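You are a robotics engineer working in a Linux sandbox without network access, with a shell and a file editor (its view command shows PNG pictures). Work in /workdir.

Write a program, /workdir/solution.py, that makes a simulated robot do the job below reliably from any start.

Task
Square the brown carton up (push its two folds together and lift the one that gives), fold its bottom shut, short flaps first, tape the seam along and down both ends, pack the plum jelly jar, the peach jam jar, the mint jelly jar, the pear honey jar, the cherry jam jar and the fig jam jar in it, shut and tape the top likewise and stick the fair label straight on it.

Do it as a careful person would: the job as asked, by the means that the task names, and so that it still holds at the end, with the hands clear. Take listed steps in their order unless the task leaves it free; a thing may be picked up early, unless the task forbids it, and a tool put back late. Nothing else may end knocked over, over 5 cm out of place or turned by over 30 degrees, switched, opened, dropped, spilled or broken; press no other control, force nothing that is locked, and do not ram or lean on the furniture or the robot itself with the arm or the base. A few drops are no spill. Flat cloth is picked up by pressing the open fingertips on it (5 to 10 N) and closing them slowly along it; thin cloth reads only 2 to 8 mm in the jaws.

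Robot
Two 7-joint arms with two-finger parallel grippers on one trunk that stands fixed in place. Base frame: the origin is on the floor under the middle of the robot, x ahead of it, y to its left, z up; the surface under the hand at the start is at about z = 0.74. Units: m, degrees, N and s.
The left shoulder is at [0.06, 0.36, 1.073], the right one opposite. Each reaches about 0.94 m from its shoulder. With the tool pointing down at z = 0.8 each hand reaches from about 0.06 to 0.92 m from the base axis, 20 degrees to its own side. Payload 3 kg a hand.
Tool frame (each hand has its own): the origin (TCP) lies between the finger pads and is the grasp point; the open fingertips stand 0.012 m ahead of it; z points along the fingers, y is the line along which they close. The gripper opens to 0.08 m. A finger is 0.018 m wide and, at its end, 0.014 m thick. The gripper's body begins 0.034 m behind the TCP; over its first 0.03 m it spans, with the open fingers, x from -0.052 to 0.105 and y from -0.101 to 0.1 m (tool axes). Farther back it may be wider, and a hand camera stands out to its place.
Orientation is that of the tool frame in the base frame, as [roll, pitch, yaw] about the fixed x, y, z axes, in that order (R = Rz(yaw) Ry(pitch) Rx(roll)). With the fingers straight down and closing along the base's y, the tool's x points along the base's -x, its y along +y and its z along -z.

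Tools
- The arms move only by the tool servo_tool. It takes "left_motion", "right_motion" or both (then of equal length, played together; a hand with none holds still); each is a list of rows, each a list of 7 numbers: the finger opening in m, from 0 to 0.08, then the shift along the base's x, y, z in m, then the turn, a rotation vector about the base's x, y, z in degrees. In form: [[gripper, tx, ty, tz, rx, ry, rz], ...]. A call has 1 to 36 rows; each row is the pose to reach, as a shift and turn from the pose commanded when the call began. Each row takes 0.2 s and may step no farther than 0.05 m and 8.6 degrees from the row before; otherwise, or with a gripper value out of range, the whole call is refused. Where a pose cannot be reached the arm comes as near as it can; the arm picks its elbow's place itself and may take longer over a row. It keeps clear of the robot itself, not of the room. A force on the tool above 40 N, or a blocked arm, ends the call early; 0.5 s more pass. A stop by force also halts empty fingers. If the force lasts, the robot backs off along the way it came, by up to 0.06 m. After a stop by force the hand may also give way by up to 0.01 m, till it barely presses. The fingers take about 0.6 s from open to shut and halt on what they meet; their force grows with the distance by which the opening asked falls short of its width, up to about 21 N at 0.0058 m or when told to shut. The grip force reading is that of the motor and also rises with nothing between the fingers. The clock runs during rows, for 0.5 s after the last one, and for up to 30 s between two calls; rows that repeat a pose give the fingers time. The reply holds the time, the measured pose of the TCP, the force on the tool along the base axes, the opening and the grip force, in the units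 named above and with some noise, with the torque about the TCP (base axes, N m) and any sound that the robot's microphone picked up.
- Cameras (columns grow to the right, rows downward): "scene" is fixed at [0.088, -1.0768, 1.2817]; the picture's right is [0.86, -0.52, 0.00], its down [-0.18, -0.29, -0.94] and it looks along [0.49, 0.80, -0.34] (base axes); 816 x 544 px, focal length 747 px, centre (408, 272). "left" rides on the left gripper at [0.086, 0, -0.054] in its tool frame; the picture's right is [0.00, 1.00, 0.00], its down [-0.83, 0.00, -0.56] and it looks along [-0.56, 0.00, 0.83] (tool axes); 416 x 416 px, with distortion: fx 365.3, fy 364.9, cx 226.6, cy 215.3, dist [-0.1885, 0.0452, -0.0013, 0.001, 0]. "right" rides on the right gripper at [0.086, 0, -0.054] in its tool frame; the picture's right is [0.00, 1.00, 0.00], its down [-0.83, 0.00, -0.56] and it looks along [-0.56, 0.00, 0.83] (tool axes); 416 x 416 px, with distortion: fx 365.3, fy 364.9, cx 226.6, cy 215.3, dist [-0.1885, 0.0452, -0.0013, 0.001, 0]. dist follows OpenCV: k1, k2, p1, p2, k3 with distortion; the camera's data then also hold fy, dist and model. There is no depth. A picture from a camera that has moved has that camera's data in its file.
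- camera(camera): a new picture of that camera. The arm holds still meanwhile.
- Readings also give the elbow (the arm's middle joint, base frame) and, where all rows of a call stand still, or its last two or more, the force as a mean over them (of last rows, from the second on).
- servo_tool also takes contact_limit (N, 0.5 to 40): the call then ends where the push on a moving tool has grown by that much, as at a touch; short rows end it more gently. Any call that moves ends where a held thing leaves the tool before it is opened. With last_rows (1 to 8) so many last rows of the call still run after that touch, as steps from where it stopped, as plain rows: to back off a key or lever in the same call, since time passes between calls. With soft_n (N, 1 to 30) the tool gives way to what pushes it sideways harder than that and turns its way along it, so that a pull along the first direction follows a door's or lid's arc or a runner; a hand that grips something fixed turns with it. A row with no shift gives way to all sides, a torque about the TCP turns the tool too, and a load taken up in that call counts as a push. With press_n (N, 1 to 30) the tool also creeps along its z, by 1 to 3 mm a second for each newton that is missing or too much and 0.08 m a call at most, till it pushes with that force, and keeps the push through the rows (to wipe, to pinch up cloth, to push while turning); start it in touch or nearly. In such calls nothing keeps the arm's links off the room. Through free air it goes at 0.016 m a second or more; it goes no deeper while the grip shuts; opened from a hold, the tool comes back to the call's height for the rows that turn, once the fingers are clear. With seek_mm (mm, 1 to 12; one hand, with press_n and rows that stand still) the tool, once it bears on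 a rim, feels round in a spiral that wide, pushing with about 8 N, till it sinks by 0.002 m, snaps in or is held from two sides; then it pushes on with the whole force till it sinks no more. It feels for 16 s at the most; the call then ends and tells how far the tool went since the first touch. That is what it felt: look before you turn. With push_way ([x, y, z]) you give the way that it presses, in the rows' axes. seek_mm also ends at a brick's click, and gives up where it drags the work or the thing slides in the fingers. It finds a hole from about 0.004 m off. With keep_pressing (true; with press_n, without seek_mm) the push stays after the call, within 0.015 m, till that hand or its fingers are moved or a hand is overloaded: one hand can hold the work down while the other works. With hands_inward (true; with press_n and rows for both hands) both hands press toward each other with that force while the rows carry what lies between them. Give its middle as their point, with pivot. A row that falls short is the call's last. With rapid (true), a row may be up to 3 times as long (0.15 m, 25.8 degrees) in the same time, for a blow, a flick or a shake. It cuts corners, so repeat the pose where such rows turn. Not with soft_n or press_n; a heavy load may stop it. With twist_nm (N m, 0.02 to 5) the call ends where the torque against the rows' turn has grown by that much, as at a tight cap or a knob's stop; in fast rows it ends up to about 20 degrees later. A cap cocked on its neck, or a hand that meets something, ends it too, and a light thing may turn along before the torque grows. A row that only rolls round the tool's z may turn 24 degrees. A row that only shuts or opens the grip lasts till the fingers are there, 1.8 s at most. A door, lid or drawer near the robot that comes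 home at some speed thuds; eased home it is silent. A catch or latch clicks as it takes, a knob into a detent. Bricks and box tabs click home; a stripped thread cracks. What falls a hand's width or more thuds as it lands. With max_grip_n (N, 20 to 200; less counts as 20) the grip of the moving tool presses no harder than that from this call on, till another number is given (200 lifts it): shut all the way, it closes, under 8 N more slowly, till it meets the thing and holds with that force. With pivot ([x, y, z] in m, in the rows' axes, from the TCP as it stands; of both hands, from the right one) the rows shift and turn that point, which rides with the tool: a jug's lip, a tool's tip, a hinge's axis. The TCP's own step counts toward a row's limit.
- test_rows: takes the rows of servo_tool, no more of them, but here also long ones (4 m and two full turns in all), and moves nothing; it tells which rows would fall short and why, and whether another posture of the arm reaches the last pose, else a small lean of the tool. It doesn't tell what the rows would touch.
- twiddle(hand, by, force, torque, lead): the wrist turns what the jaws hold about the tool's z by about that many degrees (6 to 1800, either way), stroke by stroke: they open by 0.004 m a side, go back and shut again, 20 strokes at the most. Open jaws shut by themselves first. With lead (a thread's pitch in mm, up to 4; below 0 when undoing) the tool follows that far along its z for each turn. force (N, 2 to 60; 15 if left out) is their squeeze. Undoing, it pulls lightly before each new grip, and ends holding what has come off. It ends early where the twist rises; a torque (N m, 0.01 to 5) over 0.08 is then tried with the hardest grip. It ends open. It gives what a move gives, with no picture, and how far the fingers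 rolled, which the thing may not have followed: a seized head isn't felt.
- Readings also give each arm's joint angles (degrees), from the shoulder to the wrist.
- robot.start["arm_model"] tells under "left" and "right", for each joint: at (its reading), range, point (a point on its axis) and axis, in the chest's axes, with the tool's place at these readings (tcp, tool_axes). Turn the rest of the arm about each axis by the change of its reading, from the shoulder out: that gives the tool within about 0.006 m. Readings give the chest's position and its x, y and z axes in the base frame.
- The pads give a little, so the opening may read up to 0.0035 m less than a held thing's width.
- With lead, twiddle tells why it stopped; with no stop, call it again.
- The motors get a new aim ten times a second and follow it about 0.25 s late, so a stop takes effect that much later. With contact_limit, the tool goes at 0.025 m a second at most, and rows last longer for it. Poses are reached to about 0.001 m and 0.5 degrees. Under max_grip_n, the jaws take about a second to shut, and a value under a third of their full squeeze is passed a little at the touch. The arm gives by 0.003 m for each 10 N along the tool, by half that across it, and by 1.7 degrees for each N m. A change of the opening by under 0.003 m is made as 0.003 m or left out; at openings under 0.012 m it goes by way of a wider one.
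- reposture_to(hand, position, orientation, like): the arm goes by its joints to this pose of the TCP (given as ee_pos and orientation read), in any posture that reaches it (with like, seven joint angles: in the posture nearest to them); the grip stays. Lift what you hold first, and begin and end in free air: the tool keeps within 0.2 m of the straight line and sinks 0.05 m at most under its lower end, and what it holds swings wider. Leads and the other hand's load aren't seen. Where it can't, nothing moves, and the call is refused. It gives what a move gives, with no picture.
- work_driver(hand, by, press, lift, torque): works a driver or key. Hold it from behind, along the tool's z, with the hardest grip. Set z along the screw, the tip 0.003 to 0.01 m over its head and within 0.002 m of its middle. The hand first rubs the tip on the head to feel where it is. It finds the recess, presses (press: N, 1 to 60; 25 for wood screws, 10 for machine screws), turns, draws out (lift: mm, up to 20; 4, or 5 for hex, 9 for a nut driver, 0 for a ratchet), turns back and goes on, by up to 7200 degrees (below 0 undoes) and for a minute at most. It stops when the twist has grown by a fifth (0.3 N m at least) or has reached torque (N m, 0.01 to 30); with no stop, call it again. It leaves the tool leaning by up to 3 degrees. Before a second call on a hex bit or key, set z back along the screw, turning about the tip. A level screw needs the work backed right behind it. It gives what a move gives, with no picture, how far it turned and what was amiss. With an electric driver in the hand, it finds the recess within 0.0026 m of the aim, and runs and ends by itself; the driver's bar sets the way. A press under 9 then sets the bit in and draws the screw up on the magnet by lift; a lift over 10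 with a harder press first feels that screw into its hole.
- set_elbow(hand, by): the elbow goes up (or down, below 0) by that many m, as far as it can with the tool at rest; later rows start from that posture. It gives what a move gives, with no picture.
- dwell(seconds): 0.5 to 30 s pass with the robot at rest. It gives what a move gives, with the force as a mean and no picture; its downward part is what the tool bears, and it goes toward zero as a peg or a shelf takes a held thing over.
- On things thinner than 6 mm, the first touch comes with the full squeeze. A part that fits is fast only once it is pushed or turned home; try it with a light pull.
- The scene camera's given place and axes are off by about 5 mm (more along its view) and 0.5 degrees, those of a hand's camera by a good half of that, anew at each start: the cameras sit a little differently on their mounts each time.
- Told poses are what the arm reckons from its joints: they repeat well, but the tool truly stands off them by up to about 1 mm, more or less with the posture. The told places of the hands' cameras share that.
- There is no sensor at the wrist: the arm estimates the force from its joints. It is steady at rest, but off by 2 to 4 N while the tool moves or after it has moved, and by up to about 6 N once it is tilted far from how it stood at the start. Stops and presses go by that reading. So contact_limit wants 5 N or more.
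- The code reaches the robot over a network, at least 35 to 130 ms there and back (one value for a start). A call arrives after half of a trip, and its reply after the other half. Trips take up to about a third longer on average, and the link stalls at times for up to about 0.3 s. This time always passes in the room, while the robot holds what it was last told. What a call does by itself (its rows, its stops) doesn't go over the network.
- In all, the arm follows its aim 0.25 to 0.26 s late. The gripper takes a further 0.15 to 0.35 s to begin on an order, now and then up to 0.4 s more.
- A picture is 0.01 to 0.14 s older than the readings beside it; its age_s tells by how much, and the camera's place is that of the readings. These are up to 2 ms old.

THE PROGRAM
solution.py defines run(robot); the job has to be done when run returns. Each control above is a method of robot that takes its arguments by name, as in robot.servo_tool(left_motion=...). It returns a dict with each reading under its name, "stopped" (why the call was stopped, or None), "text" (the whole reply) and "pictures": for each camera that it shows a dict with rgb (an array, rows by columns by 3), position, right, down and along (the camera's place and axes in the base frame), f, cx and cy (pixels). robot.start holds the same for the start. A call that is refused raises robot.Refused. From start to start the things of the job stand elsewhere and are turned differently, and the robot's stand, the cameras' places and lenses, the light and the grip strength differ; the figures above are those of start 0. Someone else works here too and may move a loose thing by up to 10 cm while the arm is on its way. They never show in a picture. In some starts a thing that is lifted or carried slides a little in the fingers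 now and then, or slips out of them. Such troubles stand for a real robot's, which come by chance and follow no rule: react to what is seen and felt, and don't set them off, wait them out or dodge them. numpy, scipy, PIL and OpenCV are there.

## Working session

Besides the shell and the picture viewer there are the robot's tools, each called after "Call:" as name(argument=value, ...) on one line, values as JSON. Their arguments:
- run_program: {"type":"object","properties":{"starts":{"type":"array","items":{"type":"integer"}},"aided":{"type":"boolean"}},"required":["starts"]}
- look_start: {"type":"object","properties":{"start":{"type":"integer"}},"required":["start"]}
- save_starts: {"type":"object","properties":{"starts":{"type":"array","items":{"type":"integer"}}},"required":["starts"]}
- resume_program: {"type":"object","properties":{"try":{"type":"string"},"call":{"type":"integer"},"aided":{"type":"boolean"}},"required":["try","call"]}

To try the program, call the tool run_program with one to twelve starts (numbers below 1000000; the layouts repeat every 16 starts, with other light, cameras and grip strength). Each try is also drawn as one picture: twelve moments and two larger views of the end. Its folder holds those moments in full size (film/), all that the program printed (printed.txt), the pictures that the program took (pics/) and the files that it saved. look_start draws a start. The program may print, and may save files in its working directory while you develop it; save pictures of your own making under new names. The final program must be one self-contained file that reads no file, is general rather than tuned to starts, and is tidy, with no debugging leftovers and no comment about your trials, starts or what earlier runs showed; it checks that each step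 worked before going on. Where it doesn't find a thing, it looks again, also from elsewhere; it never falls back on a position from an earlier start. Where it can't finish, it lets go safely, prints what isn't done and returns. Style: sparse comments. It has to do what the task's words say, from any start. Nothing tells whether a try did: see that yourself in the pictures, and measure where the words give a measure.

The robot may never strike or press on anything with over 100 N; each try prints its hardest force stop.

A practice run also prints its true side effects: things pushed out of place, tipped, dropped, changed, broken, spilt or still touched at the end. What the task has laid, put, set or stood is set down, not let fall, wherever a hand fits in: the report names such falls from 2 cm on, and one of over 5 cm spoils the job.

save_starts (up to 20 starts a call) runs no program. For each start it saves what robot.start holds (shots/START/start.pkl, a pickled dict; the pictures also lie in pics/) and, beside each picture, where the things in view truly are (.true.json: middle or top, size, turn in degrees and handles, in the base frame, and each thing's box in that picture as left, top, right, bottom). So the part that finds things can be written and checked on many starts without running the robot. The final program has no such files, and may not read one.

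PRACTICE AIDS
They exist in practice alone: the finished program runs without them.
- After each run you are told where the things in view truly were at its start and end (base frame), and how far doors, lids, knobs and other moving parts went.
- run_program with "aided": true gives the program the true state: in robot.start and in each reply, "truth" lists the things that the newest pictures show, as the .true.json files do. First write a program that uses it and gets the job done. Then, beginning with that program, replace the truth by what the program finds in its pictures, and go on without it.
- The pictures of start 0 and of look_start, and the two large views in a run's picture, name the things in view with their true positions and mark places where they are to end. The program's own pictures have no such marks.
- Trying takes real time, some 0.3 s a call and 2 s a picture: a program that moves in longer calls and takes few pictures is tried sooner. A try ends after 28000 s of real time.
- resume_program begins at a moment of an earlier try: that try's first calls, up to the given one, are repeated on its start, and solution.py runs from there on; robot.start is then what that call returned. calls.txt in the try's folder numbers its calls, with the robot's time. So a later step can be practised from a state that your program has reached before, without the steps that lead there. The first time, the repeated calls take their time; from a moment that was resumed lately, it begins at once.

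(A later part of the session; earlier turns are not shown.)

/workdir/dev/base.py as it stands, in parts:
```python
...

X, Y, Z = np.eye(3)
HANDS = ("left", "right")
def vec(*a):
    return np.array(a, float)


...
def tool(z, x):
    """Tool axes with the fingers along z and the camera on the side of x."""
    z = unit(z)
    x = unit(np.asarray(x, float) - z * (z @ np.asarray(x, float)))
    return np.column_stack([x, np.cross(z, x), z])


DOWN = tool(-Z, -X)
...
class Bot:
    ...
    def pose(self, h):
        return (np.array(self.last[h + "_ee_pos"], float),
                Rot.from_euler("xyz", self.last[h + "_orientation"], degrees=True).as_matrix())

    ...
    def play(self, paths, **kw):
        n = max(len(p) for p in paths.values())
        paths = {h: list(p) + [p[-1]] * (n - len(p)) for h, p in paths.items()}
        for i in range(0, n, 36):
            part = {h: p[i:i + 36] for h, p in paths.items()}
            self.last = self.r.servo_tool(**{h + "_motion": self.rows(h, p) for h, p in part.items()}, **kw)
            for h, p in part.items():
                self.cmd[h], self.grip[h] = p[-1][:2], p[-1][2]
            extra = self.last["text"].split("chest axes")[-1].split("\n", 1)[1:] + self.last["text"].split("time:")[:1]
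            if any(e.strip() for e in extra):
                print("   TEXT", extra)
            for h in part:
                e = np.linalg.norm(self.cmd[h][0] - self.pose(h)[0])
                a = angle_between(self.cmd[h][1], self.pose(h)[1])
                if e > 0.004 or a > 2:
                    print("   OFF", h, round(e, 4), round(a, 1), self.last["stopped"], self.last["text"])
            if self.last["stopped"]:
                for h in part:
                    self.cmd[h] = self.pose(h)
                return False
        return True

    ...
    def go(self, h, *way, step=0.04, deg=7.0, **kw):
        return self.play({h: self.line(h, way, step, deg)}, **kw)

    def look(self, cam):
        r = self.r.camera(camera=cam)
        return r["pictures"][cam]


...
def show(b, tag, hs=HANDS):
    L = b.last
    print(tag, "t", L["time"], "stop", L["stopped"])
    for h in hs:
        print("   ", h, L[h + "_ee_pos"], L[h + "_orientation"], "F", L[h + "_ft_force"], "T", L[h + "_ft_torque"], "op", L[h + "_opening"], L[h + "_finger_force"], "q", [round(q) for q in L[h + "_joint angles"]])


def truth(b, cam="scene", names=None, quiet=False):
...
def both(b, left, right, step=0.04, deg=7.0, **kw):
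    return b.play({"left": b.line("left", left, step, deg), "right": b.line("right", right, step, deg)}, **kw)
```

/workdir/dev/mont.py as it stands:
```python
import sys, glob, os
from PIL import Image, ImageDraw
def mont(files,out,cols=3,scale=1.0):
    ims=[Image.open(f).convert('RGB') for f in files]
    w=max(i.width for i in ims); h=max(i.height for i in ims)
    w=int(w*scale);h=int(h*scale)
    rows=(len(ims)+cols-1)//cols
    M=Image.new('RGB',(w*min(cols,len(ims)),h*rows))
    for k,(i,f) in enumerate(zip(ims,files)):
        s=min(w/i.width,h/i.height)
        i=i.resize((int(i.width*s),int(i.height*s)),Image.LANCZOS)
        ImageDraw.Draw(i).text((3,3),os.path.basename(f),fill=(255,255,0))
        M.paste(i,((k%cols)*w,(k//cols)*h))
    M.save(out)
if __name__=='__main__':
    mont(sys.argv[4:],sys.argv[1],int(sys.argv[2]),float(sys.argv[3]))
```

Call:
run_program(starts=[9], aided=true)

```text
start 9: the program ran to its end; ended at 20 s after 17 calls; force stops 0; side effects: fair carton back is still touched; fair carton left is still touched; picture: runs/004_start9/film.png
truly, at the start (base frame, m): brown carton middle [0.75, -0.028, 0.742], turned -90.0 degrees; plum jelly jar middle [0.68, 0.143, 0.772], turned -65.0 degrees; brown carton inside top [0.71, -0.028, 0.816], turned -90.0 degrees; peach jam jar middle [0.766, 0.143, 0.772], turned -52.0 degrees; mint jelly jar middle [0.852, 0.143, 0.772], turned -74.0 degrees; pear honey jar middle [0.68, -0.343, 0.772], turned -120.0 degrees; cherry jam jar middle [0.766, -0.343, 0.772], turned -102.0 degrees; fig jam jar middle [0.852, -0.343, 0.772], turned -115.0 degrees; fair label middle [0.778, 0.27, 0.815], turned -90.0 degrees; brown carton right bottom flap middle [0.671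, -0.205, 0.744], turned to -0.0 degrees (shut 90.0, open 0.0); brown carton back bottom flap middle [0.667, -0.173, 0.751], turned to 0.0 degrees (shut 90.0, open 0.0); brown carton left bottom flap middle [0.671, 0.005, 0.748], turned to 0.0 degrees (shut 90.0, open 0.0); brown carton back wall middle [0.75, -0.173, 0.751], turned to 178.0 degrees (shut 90.0, open 0.0); brown carton front bottom flap middle [0.667, -0.028, 0.742], turned to 0.0 degrees (shut 90.0, open 0.0); brown carton left wall middle [0.75, 0.005, 0.748], turned to 2.0 degrees (shut 90.0, open 0.0); label feeder middle [0.811, 0.27, 0.777], turned -90.0 degrees
truly, at the end (base frame, m): brown carton middle [0.69, -0.025, 0.742], turned -90.0 degrees; plum jelly jar middle [0.68, 0.143, 0.772], turned -65.0 degrees; peach jam jar middle [0.766, 0.143, 0.772], turned -52.0 degrees; mint jelly jar middle [0.852, 0.143, 0.772], turned -74.0 degrees; pear honey jar middle [0.68, -0.343, 0.772], turned -120.0 degrees; cherry jam jar middle [0.766, -0.343, 0.772], turned -102.0 degrees; fair label middle [0.778, 0.27, 0.815], turned -90.0 degrees; brown carton left wall middle [0.69, 0.008, 0.748], turned to 2.0 degrees (shut 90.0, open 0.0); brown carton right wall middle [0.688, -0.203, 0.744], turned to 2.0 degrees (shut 90.0, open 0.0); brown carton left top flap middle [0.769, 0.007, 0.748], turned to 0.0 degrees (shut 90.0, open 0.0); brown carton left bottom flap middle [0.611, 0.008, 0.748], turned to 0.0 degrees (shut 90.0, open 0.0); brown carton right top flap middle [0.767, -0.203, 0.744], turned to -0.0 degrees (shut 90.0, open 0.0); brown carton back wall middle [0.689, -0.17, 0.751], turned to 178.0 degrees (shut 90.0, open 0.0); brown carton right bottom flap middle [0.61, -0.202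, 0.744], turned to -0.0 degrees (shut 90.0, open 0.0); brown carton front top flap middle [0.772, -0.026, 0.742], turned to 0.0 degrees (shut 90.0, open 0.0); brown carton front bottom flap middle [0.607, -0.024, 0.742], turned to 0.0 degrees (shut 90.0, open 0.0)
truly, parts that move: brown carton right bottom flap turns from 90 (shut) to 0 (open) degrees: -0 at the start, -0 to -0 on the way, -0 at the end; brown carton back bottom flap turns from 90 (shut) to 0 (open) degrees: 0 at the start, 0 to 0 on the way, 0 at the end; brown carton left bottom flap turns from 90 (shut) to 0 (open) degrees: 0 at the start, 0 to 0 on the way, 0 at the end; brown carton back wall turns from 90 (shut) to 0 (open) degrees: 178 at the start, 178 to 178 on the way, 178 at the end; brown carton front bottom flap turns from 90 (shut) to 0 (open) degrees: 0 at the start, 0 to 0 on the way, 0 at the end; brown carton left wall turns from 90 (shut) to 0 (open) degrees: 2 at the start, 2 to 2 on the way, 2 at the end; brown carton back top flap turns from 90 (shut) to 0 (open) degrees: 0 at the start, 0 to 0 on the way, 0 at the end; brown carton left top flap turns from 90 (shut) to 0 (open) degrees: 0 at the start, 0 to 0 on the way, 0 at the end
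-48]
in4 t 19.2 stop None
    left [0.6904, 0.0849, 0.7576] [-179.9, -25.3, 90.0] F [-0.6, 4.7, 3.7] T [-0.21, -0.09, -0.11] op 0.04 0.5 q [24, 58, 6, 76, -31, 63, -44]
    right [0.689, -0.2834, 0.7546] [180.0, -25.4, -90.4] F [0.9, -6.4, 4.5] T [-0.05, 0.0, -0.04] op 0.04 0.0 q [7, 46, 5, 98, -40, 48, -48]
   OFF left 0.0045 0.4 None time: 20.0
left_ee_pos: [0.6906, 0.0849, 0.7574]
left_orientation: [-179.9, -25.4, 89.9]
left_ft_force: [-0.9, 7.3, 4.2]
left_ft_torque: [-0.18, -0.09, -0.13]
left_opening: 0.04
left_finger_force: 0.1
left_joint angles: [24.1, 57.6, 6.2, 75.7, -31.0, 63.6, -43.8]
left_elbow: [0.34, 0.2252, 1.1731]
right_ee_pos: [0.689, -0.2833, 0.7546]
right_orientation: [-180.0, -25.5, -90.4]
right_ft_force: [0.6, -8.7, 4.7]
right_ft_torque: [-0.04, -0.04, 0.0]
right_opening: 0.04
right_finger_force: 0.0
right_joint angles: [7.3, 46.4, 4.9, 98.4, -39.7, 48.3, -48.4]
right_elbow: [0.3421, -0.3171, 1.231]
left joints allow a turn about the tool's z of: [170.0, -190.0]
right joints allow a turn about the tool's z of: [210.0, -170.0]
chest position: [-0.0001, -0.0001, 1.0729]
chest axes: [[1.0, 0.0, 0.0002], [0.0, 1.0, 0.0], [-0.0002, 0.0, 1.0]]
   OFF right 0.0046 0.6 None time: 20.0
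left_ee_pos: [0.6906, 0.0849, 0.7574]
left_orientation: [-179.9, -25.4, 89.9]
left_ft_force: [-0.9, 7.3, 4.2]
left_ft_torque: [-0.18, -0.09, -0.13]
left_opening: 0.04
left_finger_force: 0.1
left_joint angles: [24.1, 57.6, 6.2, 75.7, -31.0, 63.6, -43.8]
left_elbow: [0.34, 0.2252, 1.1731]
right_ee_pos: [0.689, -0.2833, 0.7546]
right_orientation: [-180.0, -25.5, -90.4]
right_ft_force: [0.6, -8.7, 4.7]
right_ft_torque: [-0.04, -0.04, 0.0]
right_opening: 0.04
right_finger_force: 0.0
right_joint angles: [7.3, 46.4, 4.9, 98.4, -39.7, 48.3, -48.4]
right_elbow: [0.3421, -0.3171, 1.231]
left joints allow a turn about the tool's z of: [170.0, -190.0]
right joints allow a turn about the tool's z of: [210.0, -170.0]
chest position: [-0.0001, -0.0001, 1.0729]
chest axes: [[1.0, 0.0, 0.0002], [0.0, 1.0, 0.0], [-0.0002, 0.0, 1.0]]
in5 t 20.0 stop None
    left [0.6906, 0.0849, 0.7574] [-179.9, -25.4, 89.9] F [-0.9, 7.3, 4.2] T [-0.18, -0.09, -0.13] op 0.04 0.1 q [24, 58, 6, 76, -31, 64, -44]
    right [0.689, -0.2833, 0.7546] [-180.0, -25.5, -90.4] F [0.6, -8.7, 4.7] T [-0.04, -0.04, 0.0] op 0.04 0.0 q [7, 46, 5, 98, -40, 48, -48]
    TR ([0.69, -0.025, 0.742], -90.0, 0) {'bw': 178.0, 'fbf': 0.0, 'ftf': 0.0, 'lbf': 0.0, 'ltf': 0.0, 'lw': 2.0, 'rbf': -0.0, 'rtf': -0.0, 'rw': 2.0}
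```

```bash
cd /workdir; grep -v -E '^(left_|right_|chest|left joints|right joints)' runs/004_start9/printed.txt | cut -c1-220 | head -40; P=runs/004_start9/pics; python3 dev/mont.py v/a.png 3 1.0 $(ls $P/*.png | grep -v /000_ | tail -3)
```

```text
   TEXT ["stopped in row 9 (right hand): the force on the tool changed by as much as was asked; the commanded pose now lies on the row's line, as far along as the tool got", '']
   OFF right 0.0095 0.1 stopped in row 9 (right hand): the force on the tool changed by as much as was asked; the commanded pose now lies on the row's line, as far along as the tool got time: 5.0
stopped in row 9 (right hand): the force on the tool changed by as much as was asked; the commanded pose now lies on the row's line, as far along as the tool got
touch t 5.0 stop stopped in row 9 (right hand): the force on the tool changed by as much as was asked; the commanded pose now lies on the row's line, as far along as the tool got
    right [0.7299, -0.1093, 0.7645] [-180.0, 0.0, 179.9] F [1.7, 0.8, 2.3] T [0.07, 0.17, 0.1] op 0.0799 0.1 q [16, 54, 5, 83, -6, 44, 24]
time: 5.0
stopped in row 9 (right hand): the force on the tool changed by as much as was asked; the commanded pose now lies on the row's line, as far along as the tool got
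drag t 7.5 stop None
    right [0.6513, -0.1099, 0.7646] [-180.0, 0.2, 179.9] F [3.5, 1.4, 6.3] T [-0.04, 0.01, -0.11] op 0.0799 0.1 q [18, 43, 5, 104, -7, 33, 28]
time: 7.5
    TR ([0.69, -0.027, 0.742], -90.0, 0) {'bbf': 0.0, 'btf': 0.0, 'bw': 178.0, 'fbf': 0.0, 'lbf': 0.0, 'lw': 2.0, 'rbf': -0.0}
above t 12.9 stop None
    left [0.6902, 0.093, 0.9001] [-179.9, -25.1, 90.0] F [-0.8, -0.9, 1.1] T [-0.14, -0.23, -0.13] op 0.04 0.0 q [22, 42, 8, 81, -29, 73, -48]
    right [0.689, -0.2912, 0.8972] [179.8, -25.3, -90.0] F [-0.4, 1.9, 0.1] T [-0.23, -0.03, 0.08] op 0.04 0.1 q [5, 30, 8, 103, -34, 58, -57]
down t 15.0 stop None
    left [0.6905, 0.0899, 0.757] [-180.0, -25.1, 90.0] F [-0.4, -1.6, 1.0] T [0.09, -0.22, -0.11] op 0.04 0.1 q [24, 57, 6, 77, -31, 63, -44]
    right [0.6888, -0.2877, 0.7548] [179.9, -25.3, -90.1] F [-1.2, 1.4, 4.4] T [-0.21, 0.08, 0.05] op 0.04 0.1 q [7, 46, 5, 99, -40, 48, -49]
    TR ([0.69, -0.027, 0.742], -90.0, 0) {'bbf': 0.0, 'btf': 0.0, 'bw': 178.0, 'lbf': 0.0, 'ltf': 0.0, 'lw': 2.0, 'rbf': -0.0}
in0 t 16.1 stop None
    left [0.6898, 0.0878, 0.7573] [-179.9, -25.1, 90.0] F [0.0, -0.5, 1.0] T [-0.06, -0.09, 0.02] op 0.04 0.0 q [24, 57, 6, 77, -31, 63, -44]
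    right [0.6889, -0.2875, 0.7548] [180.0, -25.4, -90.2] F [-1.2, -1.4, 4.5] T [-0.26, 0.09, 0.0] op 0.04 0.0 q [7, 46, 5, 99, -40, 48, -49]
in1 t 16.9 stop None
    left [0.6898, 0.0865, 0.7574] [-180.0, -25.1, 90.0] F [0.8, -0.7, 1.7] T [-0.09, -0.08, -0.02] op 0.04 0.0 q [24, 57, 6, 76, -31, 63, -44]
    right [0.6893, -0.2861, 0.7546] [180.0, -25.4, -90.3] F [0.2, -2.4, 4.6] T [-0.16, 0.0, -0.05] op 0.04 0.0 q [7, 46, 5, 98, -40, 48, -49]
in2 t 17.7 stop None
    left [0.69, 0.0852, 0.7576] [-180.0, -25.1, 90.0] F [0.1, -0.8, 2.4] T [-0.16, -0.16, -0.01] op 0.04 0.0 q [24, 57, 6, 76, -31, 63, -44]
    right [0.6891, -0.2838, 0.7546] [180.0, -25.4, -90.2] F [1.1, -1.1, 2.6] T [0.0, 0.08, -0.03] op 0.04 0.3 q [7, 46, 5, 98, -40, 48, -49]
in3 t 18.4 stop None
    left [0.6902, 0.085, 0.7577] [-179.9, -25.2, 90.0] F [-0.1, 2.0, 3.0] T [-0.22, -0.1, -0.08] op 0.04 0.0 q [24, 57, 6, 76, -31, 63, -44]
    right [0.6891, -0.2836, 0.7546] [180.0, -25.4, -90.3] F [1.4, -3.9, 4.0] T [-0.06, 0.03, -0.05] op 0.04 0.0 q [7, 46, 5, 98, -40, 48, -48]
in4 t 19.2 stop None
    left [0.6904, 0.0849, 0.7576] [-179.9, -25.3, 90.0] F [-0.6, 4.7, 3.7] T [-0.21, -0.09, -0.11] op 0.04 0.5 q [24, 58, 6, 76, -31, 63, -44]
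    right [0.689, -0.2834, 0.7546] [180.0, -25.4, -90.4] F [0.9, -6.4, 4.5] T [-0.05, 0.0, -0.04] op 0.04 0.0 q [7, 46, 5, 98, -40, 48, -48]
   OFF left 0.0045 0.4 None time: 20.0
   OFF right 0.0046 0.6 None time: 20.0
in5 t 20.0 stop None
    left [0.6906, 0.0849, 0.7574] [-179.9, -25.4, 89.9] F [-0.9, 7.3, 4.2] T [-0.18, -0.09, -0.13] op 0.04 0.1 q [24, 58, 6, 76, -31, 64, -44]
    right [0.689, -0.2833, 0.7546] [-180.0, -25.5, -90.4] F [0.6, -8.7, 4.7] T [-0.04, -0.04, 0.0] op 0.04 0.0 q [7, 46, 5, 98, -40, 48, -48]
    TR ([0.69, -0.025, 0.742], -90.0, 0) {'bw': 178.0, 'fbf': 0.0, 'ftf': 0.0, 'lbf': 0.0, 'ltf': 0.0, 'lw': 2.0, 'rbf': -0.0, 'rtf': -0.0, 'rw': 2.0}
```

View /workdir/v/a.png

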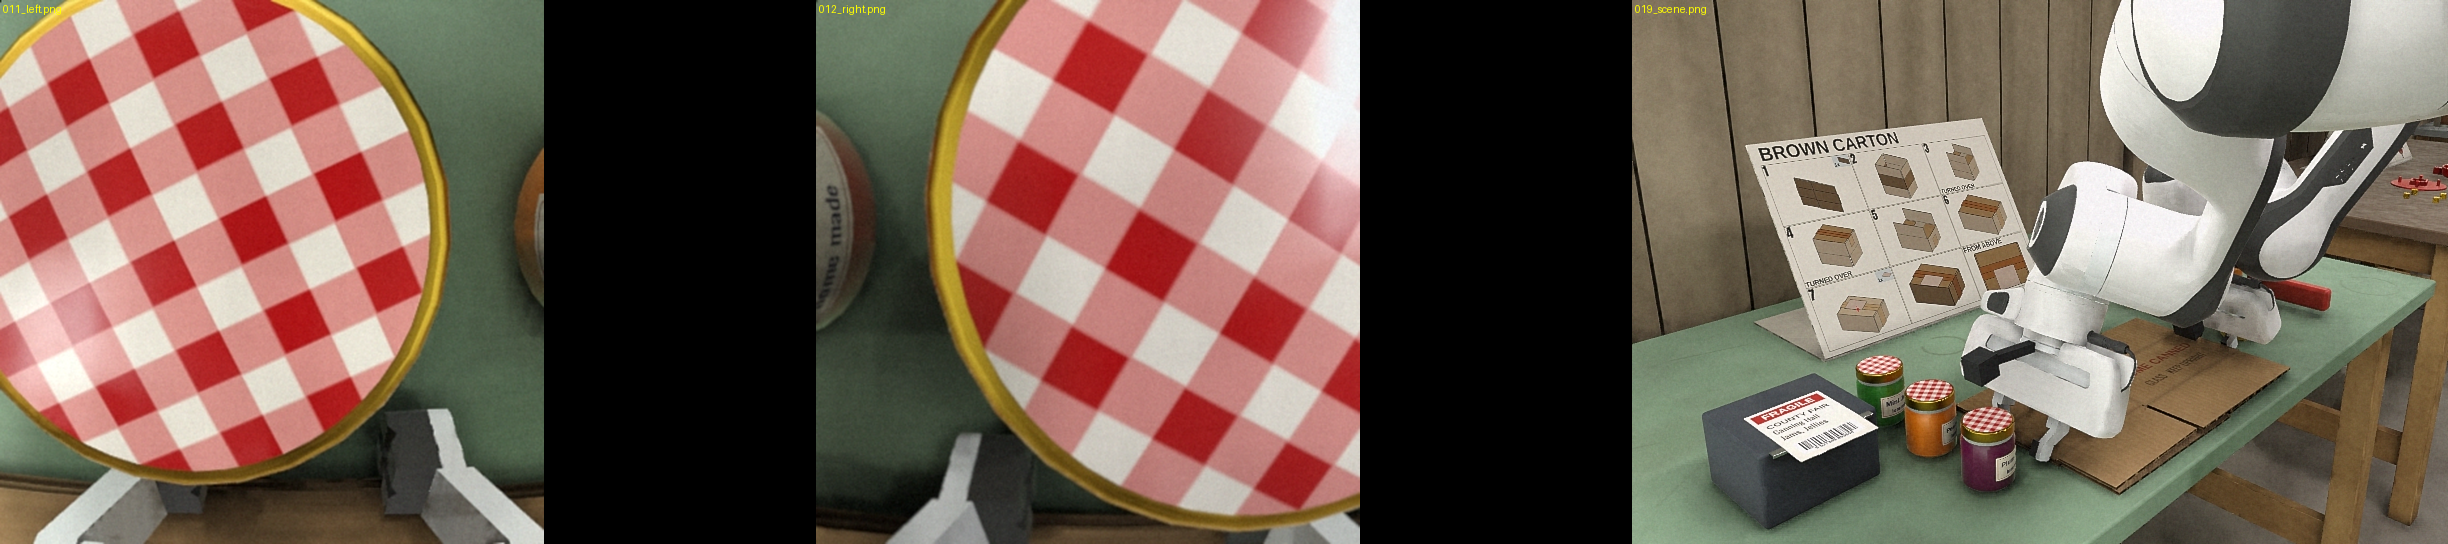

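```bash
cd /workdir; python3 - <<'EOF'
s=open('/workdir/dev/base.py').read()
s=s.replace('X, Y, Z = np.eye(3)','''_print = print
def print(*a):
    with open("log.txt", "a") as f:
        _print(*a, file=f)
np.set_printoptions(precision=4, suppress=True, linewidth=200)
X, Y, Z = np.eye(3)''')
a=s.index('            extra = self.last'); b=s.index('            if self.last["stopped"]:')
s=s[:a]+'''            for l in self.last["text"].split("\\n"):
                if not l.startswith(("time", "left_", "right_", "chest", "left joints", "right joints")):
                    print("   TEXT", l[:200])
                    for h in part:
                        if l.startswith(h + " hand out of reach"):
                            self.cmd[h] = self.pose(h)
'''+s[b:]
s=s.replace('''    print(tag, "t", L["time"], "stop", L["stopped"])
''','').replace('print("   ", h, L','print(tag, h[0], L').replace('''"T", L[h + "_ft_torque"], ''','')
open('/workdir/dev/base.py','w').write(s)
EOF
cat > dev/e1.py <<'EOF'
def hand(s,lean): return tool(vec(0,s*math.sin(math.radians(lean)),-math.cos(math.radians(lean))),s*Y)
def sind(a): return math.sin(math.radians(a))
def cosd(a): return math.cos(math.radians(a))
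def run(robot):
    b = Bot(robot)
    b.go('right', (vec(0.73,-0.11,0.85), DOWN,0.08),(vec(0.73,-0.11,0.775),))
    b.go('right',(vec(0.73,-0.11,0.755),),step=0.002,contact_limit=6)
    p=b.cmd['right'][0]
    b.go('right',(p+vec(-0.08,0,0),),step=0.008,press_n=6)
    b.cmd['right']=b.pose('right')
    b.go('right',(vec(0.65,-0.11,0.86),))
    T=truth(b)
    c=np.array(T['carton']['centre'])
    yl=c[1]+0.105; yr=c[1]-0.25; x=c[0]
    RL,RR=hand(1,10),hand(-1,10)
    both(b,[(vec(x+0.033,yl+0.015,0.9),RL,0.04)],[(vec(x+0.033,yr-0.015,0.9),RR,0.04)])
    RL,RR=hand(1,20),hand(-1,20)
    both(b,[(vec(x,yl+0.015,0.9),RL,0.04)],[(vec(x,yr-0.015,0.9),RR,0.04)])
    both(b,[(vec(x,yl+0.012,0.757),RL,0.04)],[(vec(x,yr-0.012,0.757),RR,0.04)],step=0.02)
    both(b,[(vec(x,yl+0.003,0.757),)],[(vec(x,yr-0.003,0.757),)],step=0.002)
    show(b,'in')
    pl=b.cmd['left'][0]; pr=b.cmd['right'][0]
    for a in (4,7,10,15,20,25,30):
        q=pr+0.145*vec(0,1-cosd(a),sind(a)-sind(2))
        both(b,[(pl,hand(1,20))],[(q,hand(-1,20-a*0.8))],step=0.003); show(b,'a%d'%a); truth(b)
EOF
cat dev/base.py dev/e1.py > solution.py
```

```text
(no output)
```

Call:
run_program(starts=[9], aided=true)

```text
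start 9: the program ran to its end; ended at 27 s after 23 calls; force stops 0; side effects: fair carton right is still touched; fair carton left is still touched; picture: runs/005_start9/film.png
truly, at the start (base frame, m): brown carton middle [0.75, -0.028, 0.742], turned -90.0 degrees; plum jelly jar middle [0.68, 0.143, 0.772], turned -65.0 degrees; brown carton inside top [0.71, -0.028, 0.816], turned -90.0 degrees; peach jam jar middle [0.766, 0.143, 0.772], turned -52.0 degrees; mint jelly jar middle [0.852, 0.143, 0.772], turned -74.0 degrees; pear honey jar middle [0.68, -0.343, 0.772], turned -120.0 degrees; cherry jam jar middle [0.766, -0.343, 0.772], turned -102.0 degrees; fig jam jar middle [0.852, -0.343, 0.772], turned -115.0 degrees; fair label middle [0.778, 0.27, 0.815], turned -90.0 degrees; brown carton right bottom flap middle [0.671, -0.205, 0.744], turned to -0.0 degrees (shut 90.0, open 0.0); brown carton back bottom flap middle [0.667, -0.173, 0.751], turned to 0.0 degrees (shut 90.0, open 0.0); brown carton left bottom flap middle [0.671, 0.005, 0.748], turned to 0.0 degrees (shut 90.0, open 0.0); brown carton back wall middle [0.75, -0.173, 0.751], turned to 178.0 degrees (shut 90.0, open 0.0); brown carton front bottom flap middle [0.667, -0.028, 0.742], turned to 0.0 degrees (shut 90.0, open 0.0); brown carton left wall middle [0.75, 0.005, 0.748], turned to 2.0 degrees (shut 90.0, open 0.0); label feeder middle [0.811, 0.27, 0.777], turned -90.0 degrees
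truly, at the end (base frame, m): brown carton middle [0.691, -0.019, 0.764], turned -90.0 degrees; plum jelly jar middle [0.68, 0.143, 0.772], turned -65.0 degrees; brown carton inside top [0.651, -0.003, 0.837], turned -90.0 degrees; peach jam jar middle [0.766, 0.143, 0.772], turned -52.0 degrees; mint jelly jar middle [0.852, 0.143, 0.772], turned -74.0 degrees; pear honey jar middle [0.68, -0.343, 0.772], turned -120.0 degrees; cherry jam jar middle [0.766, -0.343, 0.772], turned -102.0 degrees; fair label middle [0.778, 0.27, 0.815], turned -90.0 degrees; brown carton left wall middle [0.691, 0.014, 0.763], turned to 2.0 degrees (shut 90.0, open 0.0); brown carton right wall middle [0.691, -0.192, 0.805], turned to 2.0 degrees (shut 90.0, open 0.0); brown carton left bottom flap middle [0.612, 0.014, 0.763], turned to 0.0 degrees (shut 90.0, open 0.0); brown carton left top flap middle [0.77, 0.014, 0.763], turned to 0.0 degrees (shut 90.0, open 0.0); brown carton right bottom flap middle [0.612, -0.192, 0.805], turned to -0.0 degrees (shut 90.0, open 0.0); brown carton back wall middle [0.691, -0.159, 0.804], turned to 178.0 degrees (shut 90.0, open 0.0); brown carton right top flap middle [0.77, -0.192, 0.805], turned to -0.0 degrees (shut 90.0, open 0.0); brown carton front bottom flap middle [0.608, -0.019, 0.764], turned to 0.0 degrees (shut 90.0, open 0.0)
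truly, parts that move: brown carton right bottom flap turns from 90 (shut) to 0 (open) degrees: -0 at the start, -0 to -0 on the way, -0 at the end; brown carton back bottom flap turns from 90 (shut) to 0 (open) degrees: 0 at the start, 0 to 0 on the way, 0 at the end; brown carton left bottom flap turns from 90 (shut) to 0 (open) degrees: 0 at the start, 0 to 0 on the way, 0 at the end; brown carton back wall turns from 90 (shut) to 0 (open) degrees: 178 at the start, 178 to 178 on the way, 178 at the end; brown carton front bottom flap turns from 90 (shut) to 0 (open) degrees: 0 at the start, 0 to 0 on the way, 0 at the end; brown carton left wall turns from 90 (shut) to 0 (open) degrees: 2 at the start, 2 to 2 on the way, 2 at the end; brown carton back top flap turns from 90 (shut) to 0 (open) degrees: 0 at the start, 0 to 0 on the way, 0 at the end; brown carton left top flap turns from 90 (shut) to 0 (open) degrees: 0 at the start, 0 to 0 on the way, 0 at the end
```

```bash
cd /workdir; cat > dev/last.sh <<'EOF'
#!/bin/bash
ls -d /workdir/runs/* | sort | tail -${1:-1} | head -1
EOF
chmod +x dev/last.sh; R=$(dev/last.sh); cat $R/log.txt; python3 dev/mont.py v/a.png 3 0.7 $(ls $R/pics/*.png | grep -v /000_ | tail -3)
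```

```text
   TEXT stopped in row 9 (right hand): the force on the tool changed by as much as was asked; the commanded pose now lies on the row's line, as far along as the tool got
    TR ([0.688, -0.028, 0.742], -91.0, 0) {'bbf': 0.0, 'btf': 0.0, 'bw': 178.0, 'fbf': 0.0, 'lbf': 0.0, 'lw': 2.0, 'rbf': -0.0}
in l [0.6885, 0.0841, 0.757] [-179.9, -20.4, 89.8] F [-0.6, 7.6, 2.6] op 0.04 0.5 q [24, 55, 5, 80, -27, 58, -46]
in r [0.6879, -0.2849, 0.7543] [-180.0, -20.5, -90.2] F [-0.1, -7.5, 0.1] op 0.04 0.5 q [4, 45, 7, 100, -37, 44, -51]
a4 l [0.6884, 0.0843, 0.757] [-179.9, -20.4, 89.8] F [-1.6, 7.7, 3.2] op 0.04 0.4 q [24, 55, 5, 80, -27, 58, -46]
a4 r [0.6881, -0.2847, 0.7594] [179.9, -17.3, -90.3] F [0.6, -8.0, -0.6] op 0.04 0.7 q [2, 44, 9, 102, -35, 43, -54]
    TR ([0.689, -0.026, 0.743], -91.0, 1) {'btf': 0.0, 'bw': 178.0, 'fbf': 0.0, 'lbf': 0.0, 'ltf': 0.0, 'lw': 2.0, 'rbf': -0.0}
a7 l [0.6885, 0.0844, 0.757] [-179.9, -20.5, 89.8] F [-0.9, 8.0, 2.6] op 0.04 1.0 q [24, 55, 5, 80, -27, 58, -46]
a7 r [0.6876, -0.2842, 0.7667] [179.8, -14.8, -90.5] F [0.6, -7.9, 0.1] op 0.04 0.4 q [0, 43, 10, 102, -33, 42, -56]
    TR ([0.688, -0.026, 0.746], -91.0, 2) {'btf': 0.0, 'bw': 178.0, 'fbf': 0.0, 'lbf': 0.0, 'ltf': 0.0, 'lw': 2.0, 'rbf': -0.0}
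a10 l [0.6885, 0.0846, 0.757] [-179.9, -20.5, 89.8] F [-0.4, 7.7, 3.0] op 0.04 0.4 q [24, 55, 5, 80, -27, 58, -46]
a10 r [0.6885, -0.2837, 0.7744] [-180.0, -12.3, -90.5] F [-0.9, -7.2, 0.5] op 0.04 1.1 q [-2, 42, 12, 103, -32, 41, -58]
    TR ([0.689, -0.026, 0.748], -91.0, 3) {'bw': 178.0, 'fbf': 0.0, 'ftf': 0.0, 'lbf': 0.0, 'ltf': 0.0, 'lw': 2.0, 'rbf': -0.0}
a15 l [0.6888, 0.0852, 0.7569] [-179.9, -20.5, 89.8] F [-1.5, 9.7, 3.1] op 0.0403 0.3 q [24, 55, 5, 80, -27, 58, -46]
a15 r [0.6882, -0.2818, 0.7876] [179.7, -8.4, -90.6] F [0.3, -9.6, 0.6] op 0.04 0.5 q [-5, 41, 14, 105, -28, 40, -61]
    TR ([0.689, -0.025, 0.752], -91.0, 6) {'bw': 178.0, 'fbf': 0.0, 'ftf': 0.0, 'lbf': 0.0, 'ltf': 0.0, 'lw': 2.0, 'rbf': -0.0}
a20 l [0.6889, 0.0864, 0.7569] [-179.9, -20.6, 89.8] F [-1.7, 11.6, 3.7] op 0.0403 0.8 q [24, 55, 5, 80, -27, 58, -46]
a20 r [0.6884, -0.2792, 0.7991] [-180.0, -4.8, -90.6] F [2.3, -12.8, 1.8] op 0.04 0.1 q [-8, 40, 17, 106, -25, 39, -64]
    TR ([0.689, -0.024, 0.755], -91.0, 7) {'bw': 178.0, 'fbf': 0.0, 'ftf': 0.0, 'lbf': 0.0, 'ltf': 0.0, 'lw': 2.0, 'rbf': -0.0}
a25 l [0.6892, 0.0878, 0.7567] [-179.9, -20.7, 90.2] F [-1.4, 13.3, 3.5] op 0.04 0.7 q [24, 55, 5, 80, -27, 58, -46]
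a25 r [0.6887, -0.2754, 0.8113] [-179.8, -0.8, -90.1] F [0.8, -15.1, 1.7] op 0.04 0.1 q [-12, 38, 20, 107, -22, 38, -68]
    TR ([0.691, -0.022, 0.76], -90.0, 10) {'bw': 178.0, 'fbf': 0.0, 'ftf': 0.0, 'lbf': 0.0, 'ltf': 0.0, 'lw': 2.0, 'rbf': -0.0}
a30 l [0.6898, 0.0893, 0.7567] [-179.9, -20.8, 90.2] F [-1.0, 15.7, 4.2] op 0.04 0.6 q [24, 55, 5, 80, -27, 58, -46]
a30 r [0.6886, -0.2715, 0.8229] [179.9, 3.6, -90.3] F [-0.2, -17.8, 2.4] op 0.04 0.2 q [-15, 38, 24, 108, -18, 38, -72]
    TR ([0.691, -0.019, 0.764], -90.0, 12) {'bw': 178.0, 'fbf': 0.0, 'ftf': 0.0, 'lbf': 0.0, 'ltf': 0.0, 'lw': 2.0, 'rbf': -0.0}
```

View /workdir/v/a.png

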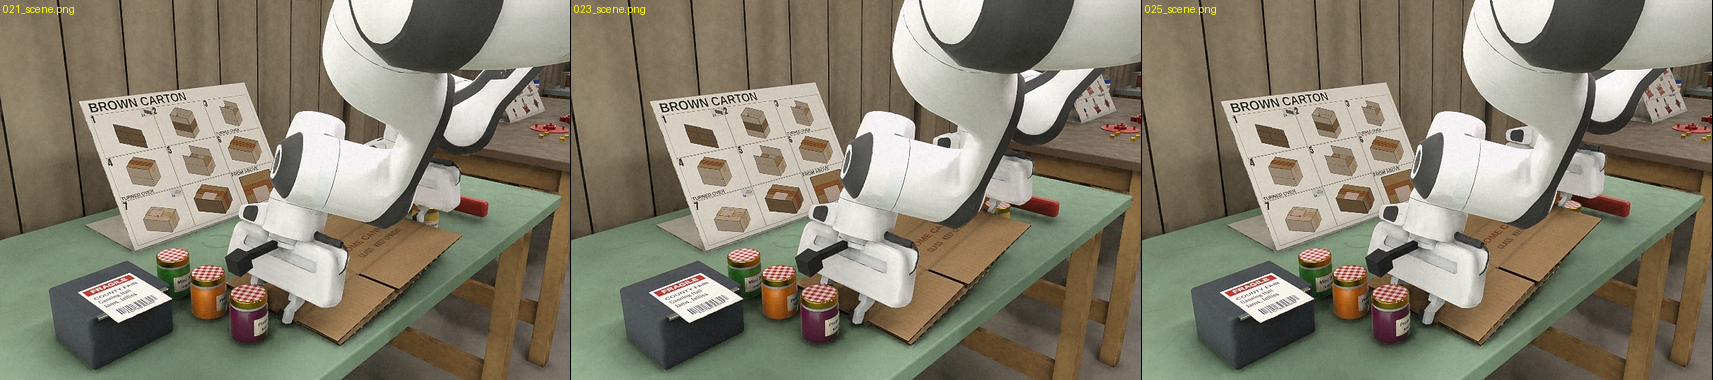

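```bash
cd /workdir; cat >> dev/base.py <<'EOF'


T0 = time.time()


def sind(a): return math.sin(math.radians(a))
def cosd(a): return math.cos(math.radians(a))


def tr(b):
    T = {t["name"].replace("brown carton ", "").replace("brown ", ""): t for t in b.last.get("truth", [])}
    c = T.get("carton")
    print("    tr %.0f/%.0f" % (b.last["time"], time.time() - T0), c and (c["centre"], c["yaw"], c["tilt"]), " ".join("".join(w[0] for w in n.split()) + ":%.0f" % t["now"] for n, t in sorted(T.items()) if "now" in t))
    return T
EOF
cat > dev/e1.py <<'EOF'
def hand(s,lean): return tool(vec(0,s*math.sin(math.radians(lean)),-math.cos(math.radians(lean))),s*Y)
def run(robot):
    b = Bot(robot)
    b.go('right', (vec(0.73,-0.11,0.85), DOWN,0.08),(vec(0.73,-0.11,0.775),))
    b.go('right',(vec(0.73,-0.11,0.755),),step=0.002,contact_limit=6)
    p=b.cmd['right'][0]
    b.go('right',(p+vec(-0.08,0,0),),step=0.008,press_n=6)
    b.cmd['right']=b.pose('right')
    b.go('right',(vec(0.65,-0.11,0.86),))
    T=tr(b)
    T=truth(b)
    c=np.array(T['carton']['centre'])
    yl=c[1]+0.105; yr=c[1]-0.25; x=c[0]
    RL,RR=hand(1,20),hand(-1,20)
    both(b,[(vec(x,yl+0.015,0.9),RL,0.04)],[(vec(x,yr-0.015,0.9),RR,0.04)])
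    both(b,[(vec(x,yl+0.012,0.757),RL,0.04)],[(vec(x,yr-0.012,0.757),RR,0.04)],step=0.02)
    both(b,[(vec(x,yl+0.003,0.757),)],[(vec(x,yr-0.003,0.757),)],step=0.002)
    show(b,'in'); tr(b)
    pl=b.cmd['left'][0]; pr=b.cmd['right'][0]
    both(b,[(pl,hand(1,20))],[(pr+vec(0,0.003,0.03),hand(-1,5))],step=0.005); show(b,'up'); tr(b)
    pr=b.cmd['right'][0]
    for k in range(1,12):
        ok=both(b,[(pl,)],[(pr+vec(0,0.003*k,0),)],step=0.003); show(b,'k%d'%k); tr(b)
        if not ok: break
    truth(b)
EOF
cat dev/base.py dev/e1.py > solution.py
```

```text
(no output)
```

Call:
run_program(starts=[9], aided=true)

```text
start 9: the program ran to its end; ended at 29 s after 21 calls; force stops 1, the hardest at 40 N; side effects: none; picture: runs/006_start9/film.png
truly, at the start (base frame, m): brown carton middle [0.75, -0.028, 0.742], turned -90.0 degrees; plum jelly jar middle [0.68, 0.143, 0.772], turned -65.0 degrees; brown carton inside top [0.71, -0.028, 0.816], turned -90.0 degrees; peach jam jar middle [0.766, 0.143, 0.772], turned -52.0 degrees; mint jelly jar middle [0.852, 0.143, 0.772], turned -74.0 degrees; pear honey jar middle [0.68, -0.343, 0.772], turned -120.0 degrees; cherry jam jar middle [0.766, -0.343, 0.772], turned -102.0 degrees; fig jam jar middle [0.852, -0.343, 0.772], turned -115.0 degrees; fair label middle [0.778, 0.27, 0.815], turned -90.0 degrees; brown carton right bottom flap middle [0.671, -0.205, 0.744], turned to -0.0 degrees (shut 90.0, open 0.0); brown carton back bottom flap middle [0.667, -0.173, 0.751], turned to 0.0 degrees (shut 90.0, open 0.0); brown carton left bottom flap middle [0.671, 0.005, 0.748], turned to 0.0 degrees (shut 90.0, open 0.0); brown carton back wall middle [0.75, -0.173, 0.751], turned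 to 178.0 degrees (shut 90.0, open 0.0); brown carton front bottom flap middle [0.667, -0.028, 0.742], turned to 0.0 degrees (shut 90.0, open 0.0); brown carton left wall middle [0.75, 0.005, 0.748], turned to 2.0 degrees (shut 90.0, open 0.0); label feeder middle [0.811, 0.27, 0.777], turned -90.0 degrees
truly, at the end (base frame, m): brown carton middle [0.696, -0.011, 0.742], turned -91.0 degrees; plum jelly jar middle [0.68, 0.143, 0.772], turned -65.0 degrees; brown carton inside top [0.656, -0.01, 0.816], turned -91.0 degrees; peach jam jar middle [0.766, 0.143, 0.772], turned -52.0 degrees; mint jelly jar middle [0.852, 0.143, 0.772], turned -74.0 degrees; pear honey jar middle [0.68, -0.343, 0.772], turned -120.0 degrees; cherry jam jar middle [0.766, -0.343, 0.772], turned -102.0 degrees; fair label middle [0.778, 0.27, 0.815], turned -90.0 degrees; brown carton left wall middle [0.696, 0.022, 0.748], turned to 2.0 degrees (shut 90.0, open 0.0); brown carton right wall middle [0.693, -0.189, 0.744], turned to 2.0 degrees (shut 90.0, open 0.0); brown carton left bottom flap middle [0.617, 0.023, 0.748], turned to 0.1 degrees (shut 90.0, open 0.0); brown carton left top flap middle [0.775, 0.021, 0.748], turned to 0.1 degrees (shut 90.0, open 0.0); brown carton back wall middle [0.694, -0.156, 0.751], turned to 178.0 degrees (shut 90.0, open 0.0); brown carton right top flap middle [0.772, -0.189, 0.744], turned to 0.1 degrees (shut 90.0, open 0.0); brown carton right bottom flap middle [0.615, -0.187, 0.744], turned to 0.1 degrees (shut 90.0, open 0.0); brown carton front bottom flap middle [0.613, -0.01, 0.742], turned to 0.0 degrees (shut 90.0, open 0.0)
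truly, parts that move: brown carton right bottom flap turns from 90 (shut) to 0 (open) degrees: -0 at the start, -0 to 0.1 on the way, 0.1 at the end; brown carton back bottom flap turns from 90 (shut) to 0 (open) degrees: 0 at the start, 0 to 0 on the way, 0 at the end; brown carton left bottom flap turns from 90 (shut) to 0 (open) degrees: 0 at the start, 0 to 0.1 on the way, 0.1 at the end; brown carton back wall turns from 90 (shut) to 0 (open) degrees: 178 at the start, 178 to 178 on the way, 178 at the end; brown carton front bottom flap turns from 90 (shut) to 0 (open) degrees: 0 at the start, 0 to 0 on the way, 0 at the end; brown carton left wall turns from 90 (shut) to 0 (open) degrees: 2 at the start, 2 to 2 on the way, 2 at the end; brown carton back top flap turns from 90 (shut) to 0 (open) degrees: 0 at the start, 0 to 0.1 on the way, 0.1 at the end; brown carton left top flap turns from 90 (shut) to 0 (open) degrees: 0 at the start, 0 to 0.1 on the way, 0.1 at the end
```

```bash
cd /workdir; R=$(dev/last.sh); cut -c1-130 $R/log.txt
```

```text
   TEXT stopped in row 9 (right hand): the force on the tool changed by as much as was asked; the commanded pose now lies on the r
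    tr 9/17 ([0.693, -0.027, 0.742], -90.0, 0) bbf:0 btf:0 bw:178 fbf:0 lbf:0 lw:2 rbf:-0
    TR ([0.693, -0.027, 0.742], -90.0, 0) {'bbf': 0.0, 'btf': 0.0, 'bw': 178.0, 'fbf': 0.0, 'lbf': 0.0, 'lw': 2.0, 'rbf': -0.0}
in l [0.6931, 0.085, 0.7567] [-179.7, -20.3, 90.0] F [-0.7, 7.4, 0.5] op 0.04 0.1 q [22, 56, 7, 79, -28, 59, -46]
in r [0.6932, -0.284, 0.7549] [179.9, -20.2, -90.3] F [-0.5, -6.7, 0.4] op 0.04 0.0 q [4, 46, 6, 99, -36, 45, -52]
    tr 16/29 ([0.693, -0.026, 0.742], -90.0, 0) btf:0 bw:178 fbf:0 lbf:0 ltf:0 lw:2 rbf:-0
up l [0.693, 0.0862, 0.7568] [-179.7, -20.4, 90.0] F [-1.0, 9.3, 1.2] op 0.04 0.8 q [22, 56, 7, 79, -28, 58, -46]
up r [0.6928, -0.2817, 0.7841] [179.9, -5.4, -90.5] F [1.6, -7.7, -0.5] op 0.04 0.7 q [-7, 42, 16, 104, -26, 39, -64]
    tr 18/34 ([0.693, -0.025, 0.751], -91.0, 5) bw:178 fbf:0 ftf:0 lbf:0 ltf:0 lw:2 rbf:-0
k1 l [0.6935, 0.0873, 0.7568] [-179.8, -20.5, 90.0] F [-1.6, 11.0, 1.4] op 0.04 0.7 q [22, 56, 6, 79, -28, 58, -46]
k1 r [0.693, -0.2804, 0.7844] [179.9, -5.5, -90.5] F [1.4, -11.8, 0.6] op 0.04 0.8 q [-7, 42, 15, 104, -26, 39, -64]
    tr 19/37 ([0.693, -0.023, 0.751], -91.0, 5) bw:178 fbf:0 ftf:0 lbf:0 ltf:0 lw:2 rbf:-0
k2 l [0.6937, 0.0886, 0.7566] [-179.8, -20.6, 90.0] F [-1.4, 13.5, 1.7] op 0.04 0.7 q [22, 56, 6, 79, -28, 58, -46]
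k2 r [0.6928, -0.279, 0.7841] [179.9, -5.6, -90.6] F [1.5, -14.2, 1.4] op 0.04 0.9 q [-6, 42, 15, 104, -26, 39, -64]
    tr 20/41 ([0.694, -0.022, 0.751], -91.0, 5) bw:178 fbf:0 ftf:0 lbf:0 ltf:0 lw:2 rbf:-0
k3 l [0.6939, 0.0899, 0.7567] [-179.8, -20.7, 90.0] F [-1.2, 15.6, 2.0] op 0.04 0.1 q [22, 56, 6, 79, -28, 59, -46]
k3 r [0.6933, -0.2775, 0.7843] [179.9, -5.6, -90.6] F [1.2, -17.0, 1.9] op 0.04 0.5 q [-6, 42, 15, 104, -26, 39, -64]
    tr 21/46 ([0.694, -0.021, 0.751], -91.0, 5) bw:178 fbf:0 ftf:0 lbf:0 ltf:0 lw:2 rbf:-0
k4 l [0.6942, 0.0914, 0.7568] [-179.8, -20.8, 90.0] F [-1.0, 17.9, 2.3] op 0.04 0.6 q [22, 56, 6, 79, -28, 58, -46]
k4 r [0.6935, -0.276, 0.784] [179.9, -5.7, -90.7] F [2.0, -19.4, 2.8] op 0.04 0.7 q [-6, 42, 15, 104, -26, 39, -63]
    tr 22/48 ([0.694, -0.019, 0.751], -91.0, 5) bw:178 fbf:0 ftf:0 lbf:0 ltf:0 lw:2 rbf:-0
k5 l [0.6947, 0.0924, 0.7568] [-179.8, -20.9, 90.0] F [-1.8, 19.7, 2.8] op 0.04 0.6 q [22, 56, 6, 79, -28, 59, -46]
k5 r [0.6938, -0.2748, 0.7846] [179.9, -5.7, -90.6] F [2.5, -21.9, 3.1] op 0.04 0.6 q [-6, 42, 15, 104, -26, 39, -63]
    tr 23/52 ([0.694, -0.018, 0.751], -91.0, 5) bw:178 fbf:0 ftf:0 lbf:0 ltf:0 lw:2 rbf:-0
k6 l [0.6946, 0.0938, 0.7566] [-179.8, -21.0, 90.0] F [-2.2, 21.2, 2.7] op 0.04 0.6 q [22, 56, 6, 79, -28, 58, -46]
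k6 r [0.6936, -0.2736, 0.7845] [179.9, -5.8, -90.7] F [2.9, -24.8, 3.4] op 0.04 0.5 q [-6, 42, 15, 104, -26, 39, -63]
    tr 24/55 ([0.695, -0.017, 0.751], -91.0, 5) bw:178 fbf:0 ftf:0 lbf:0 ltf:0 lw:2 rbf:-0
k7 l [0.6951, 0.0953, 0.7567] [-179.8, -21.1, 90.0] F [-2.2, 23.3, 3.2] op 0.04 0.0 q [22, 56, 6, 79, -28, 59, -46]
k7 r [0.6942, -0.2718, 0.7845] [179.9, -5.9, -90.7] F [2.9, -28.4, 3.7] op 0.04 0.5 q [-6, 42, 15, 103, -26, 39, -63]
    tr 25/58 ([0.695, -0.015, 0.751], -91.0, 5) bw:178 fbf:0 ftf:0 lbf:0 ltf:0 lw:2 rbf:-0
k8 l [0.6954, 0.0967, 0.7569] [-179.8, -21.2, 90.0] F [-1.8, 25.6, 3.4] op 0.04 0.3 q [22, 56, 6, 79, -28, 59, -46]
k8 r [0.6943, -0.2705, 0.7848] [179.9, -5.9, -90.7] F [2.3, -31.1, 3.8] op 0.04 0.1 q [-6, 42, 15, 103, -26, 40, -63]
    tr 26/61 ([0.695, -0.013, 0.751], -91.0, 5) bw:178 fbf:0 ftf:0 lbf:0 ltf:0 lw:2 rbf:-0
k9 l [0.6958, 0.0984, 0.7566] [-179.7, -21.3, 90.0] F [-1.5, 28.2, 3.8] op 0.04 0.1 q [22, 56, 6, 79, -28, 59, -46]
k9 r [0.6947, -0.2688, 0.7851] [179.9, -6.0, -90.7] F [2.2, -33.9, 4.1] op 0.04 0.2 q [-5, 42, 15, 103, -26, 40, -63]
    tr 27/65 ([0.696, -0.012, 0.751], -91.0, 5) bw:178 fbf:0 ftf:0 lbf:0 ltf:0 lw:2 rbf:-0
k10 l [0.696, 0.0994, 0.7569] [-179.8, -21.4, 89.9] F [-2.2, 30.7, 4.3] op 0.04 0.1 q [22, 56, 6, 79, -28, 58, -46]
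k10 r [0.6941, -0.2675, 0.7849] [179.9, -6.1, -90.8] F [2.6, -36.4, 4.6] op 0.04 0.4 q [-5, 42, 15, 103, -26, 40, -62]
    tr 27/69 ([0.696, -0.011, 0.751], -91.0, 5) bw:178 fbf:0 ftf:0 lbf:0 ltf:0 lw:2 rbf:-0
   TEXT stops so far: 1, the hardest at 40 N
   TEXT stopped in row 2 (right hand): the force on the tool passed its limit at 40 N (the readings are from after the stop); the 
k11 l [0.696, 0.0998, 0.7571] [-179.7, -21.6, 89.6] F [-0.2, -1.6, -1.1] op 0.04 0.0 q [22, 56, 6, 79, -29, 59, -47]
k11 r [0.6941, -0.2648, 0.7845] [179.9, -6.1, -90.8] F [0.5, -0.1, 1.4] op 0.04 0.0 q [-5, 42, 15, 103, -26, 40, -62]
    tr 29/73 ([0.696, -0.011, 0.742], -91.0, 0) btf:0 bw:178 fbf:0 lbf:0 ltf:0 lw:2 rbf:0
    TR ([0.696, -0.011, 0.742], -91.0, 0) {'bw': 178.0, 'fbf': 0.0, 'ftf': -0.0, 'lbf': 0.1, 'ltf': 0.1, 'lw': 2.0, 'rbf': 0.1}
```

```bash
cd /workdir; cat > dev/e1.py <<'EOF'
def hand(s,lean): return tool(vec(0,s*math.sin(math.radians(lean)),-math.cos(math.radians(lean))),s*Y)
def at(E,R,g=None): return (E-R@vec(-0.009,0,0.012),R,g)
def run(robot):
    b = Bot(robot)
    b.go('right', (vec(0.73,-0.11,0.85), DOWN,0.08),(vec(0.73,-0.11,0.775),))
    b.go('right',(vec(0.73,-0.11,0.755),),step=0.002,contact_limit=6)
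    p=b.cmd['right'][0]
    b.go('right',(p+vec(-0.08,0,0),),step=0.008,press_n=6)
    b.cmd['right']=b.pose('right')
    b.go('right',(vec(0.65,-0.11,0.86),))
    b.cmd['right']=b.pose('right')
    T=truth(b)
    c=np.array(T['carton']['centre'])
    yl=c[1]+0.105; yr=c[1]-0.25; x=c[0]
    RL,RR=hand(1,20),hand(-1,20)
    EL,ER=vec(x,yl,0.7432),vec(x,yr,0.749)
    both(b,[at(EL+vec(0,0.01,0.15),RL,0.04)],[at(ER+vec(0,-0.01,0.15),RR,0.04)])
    both(b,[at(EL+0.008*Y,RL)],[at(ER-0.008*Y,RR)],step=0.02)
    show(b,'down'); print(b.cmd['left'][0],b.cmd['right'][0])
    EL=EL-0.003*Y; ER=ER+0.003*Y
    both(b,[at(EL,RL)],[at(ER,RR)],step=0.003)
    show(b,'in'); tr(b)
    EL=EL+0.09*Z; ER=ER+0.09*Z
    both(b,[at(EL,RL)],[at(ER,RR)],step=0.015); show(b,'up'); tr(b)
    EL=EL-0.001*Y; ER=ER+0.001*Y
    for l in (10,0,-10,-25):
        both(b,[at(EL,hand(1,l))],[at(ER,hand(-1,l))],deg=3); show(b,'lean%d'%l); tr(b)
    b.look('left'); b.look('right')
    for k in range(1,9):
        ok=both(b,[at(EL-0.002*k*Y,hand(1,l))],[at(ER+0.002*k*Y,hand(-1,l))],step=0.003); show(b,'k%d'%k); tr(b)
        if not ok: break
    truth(b)
EOF
cat dev/base.py dev/e1.py > solution.py
```

```text
(no output)
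```

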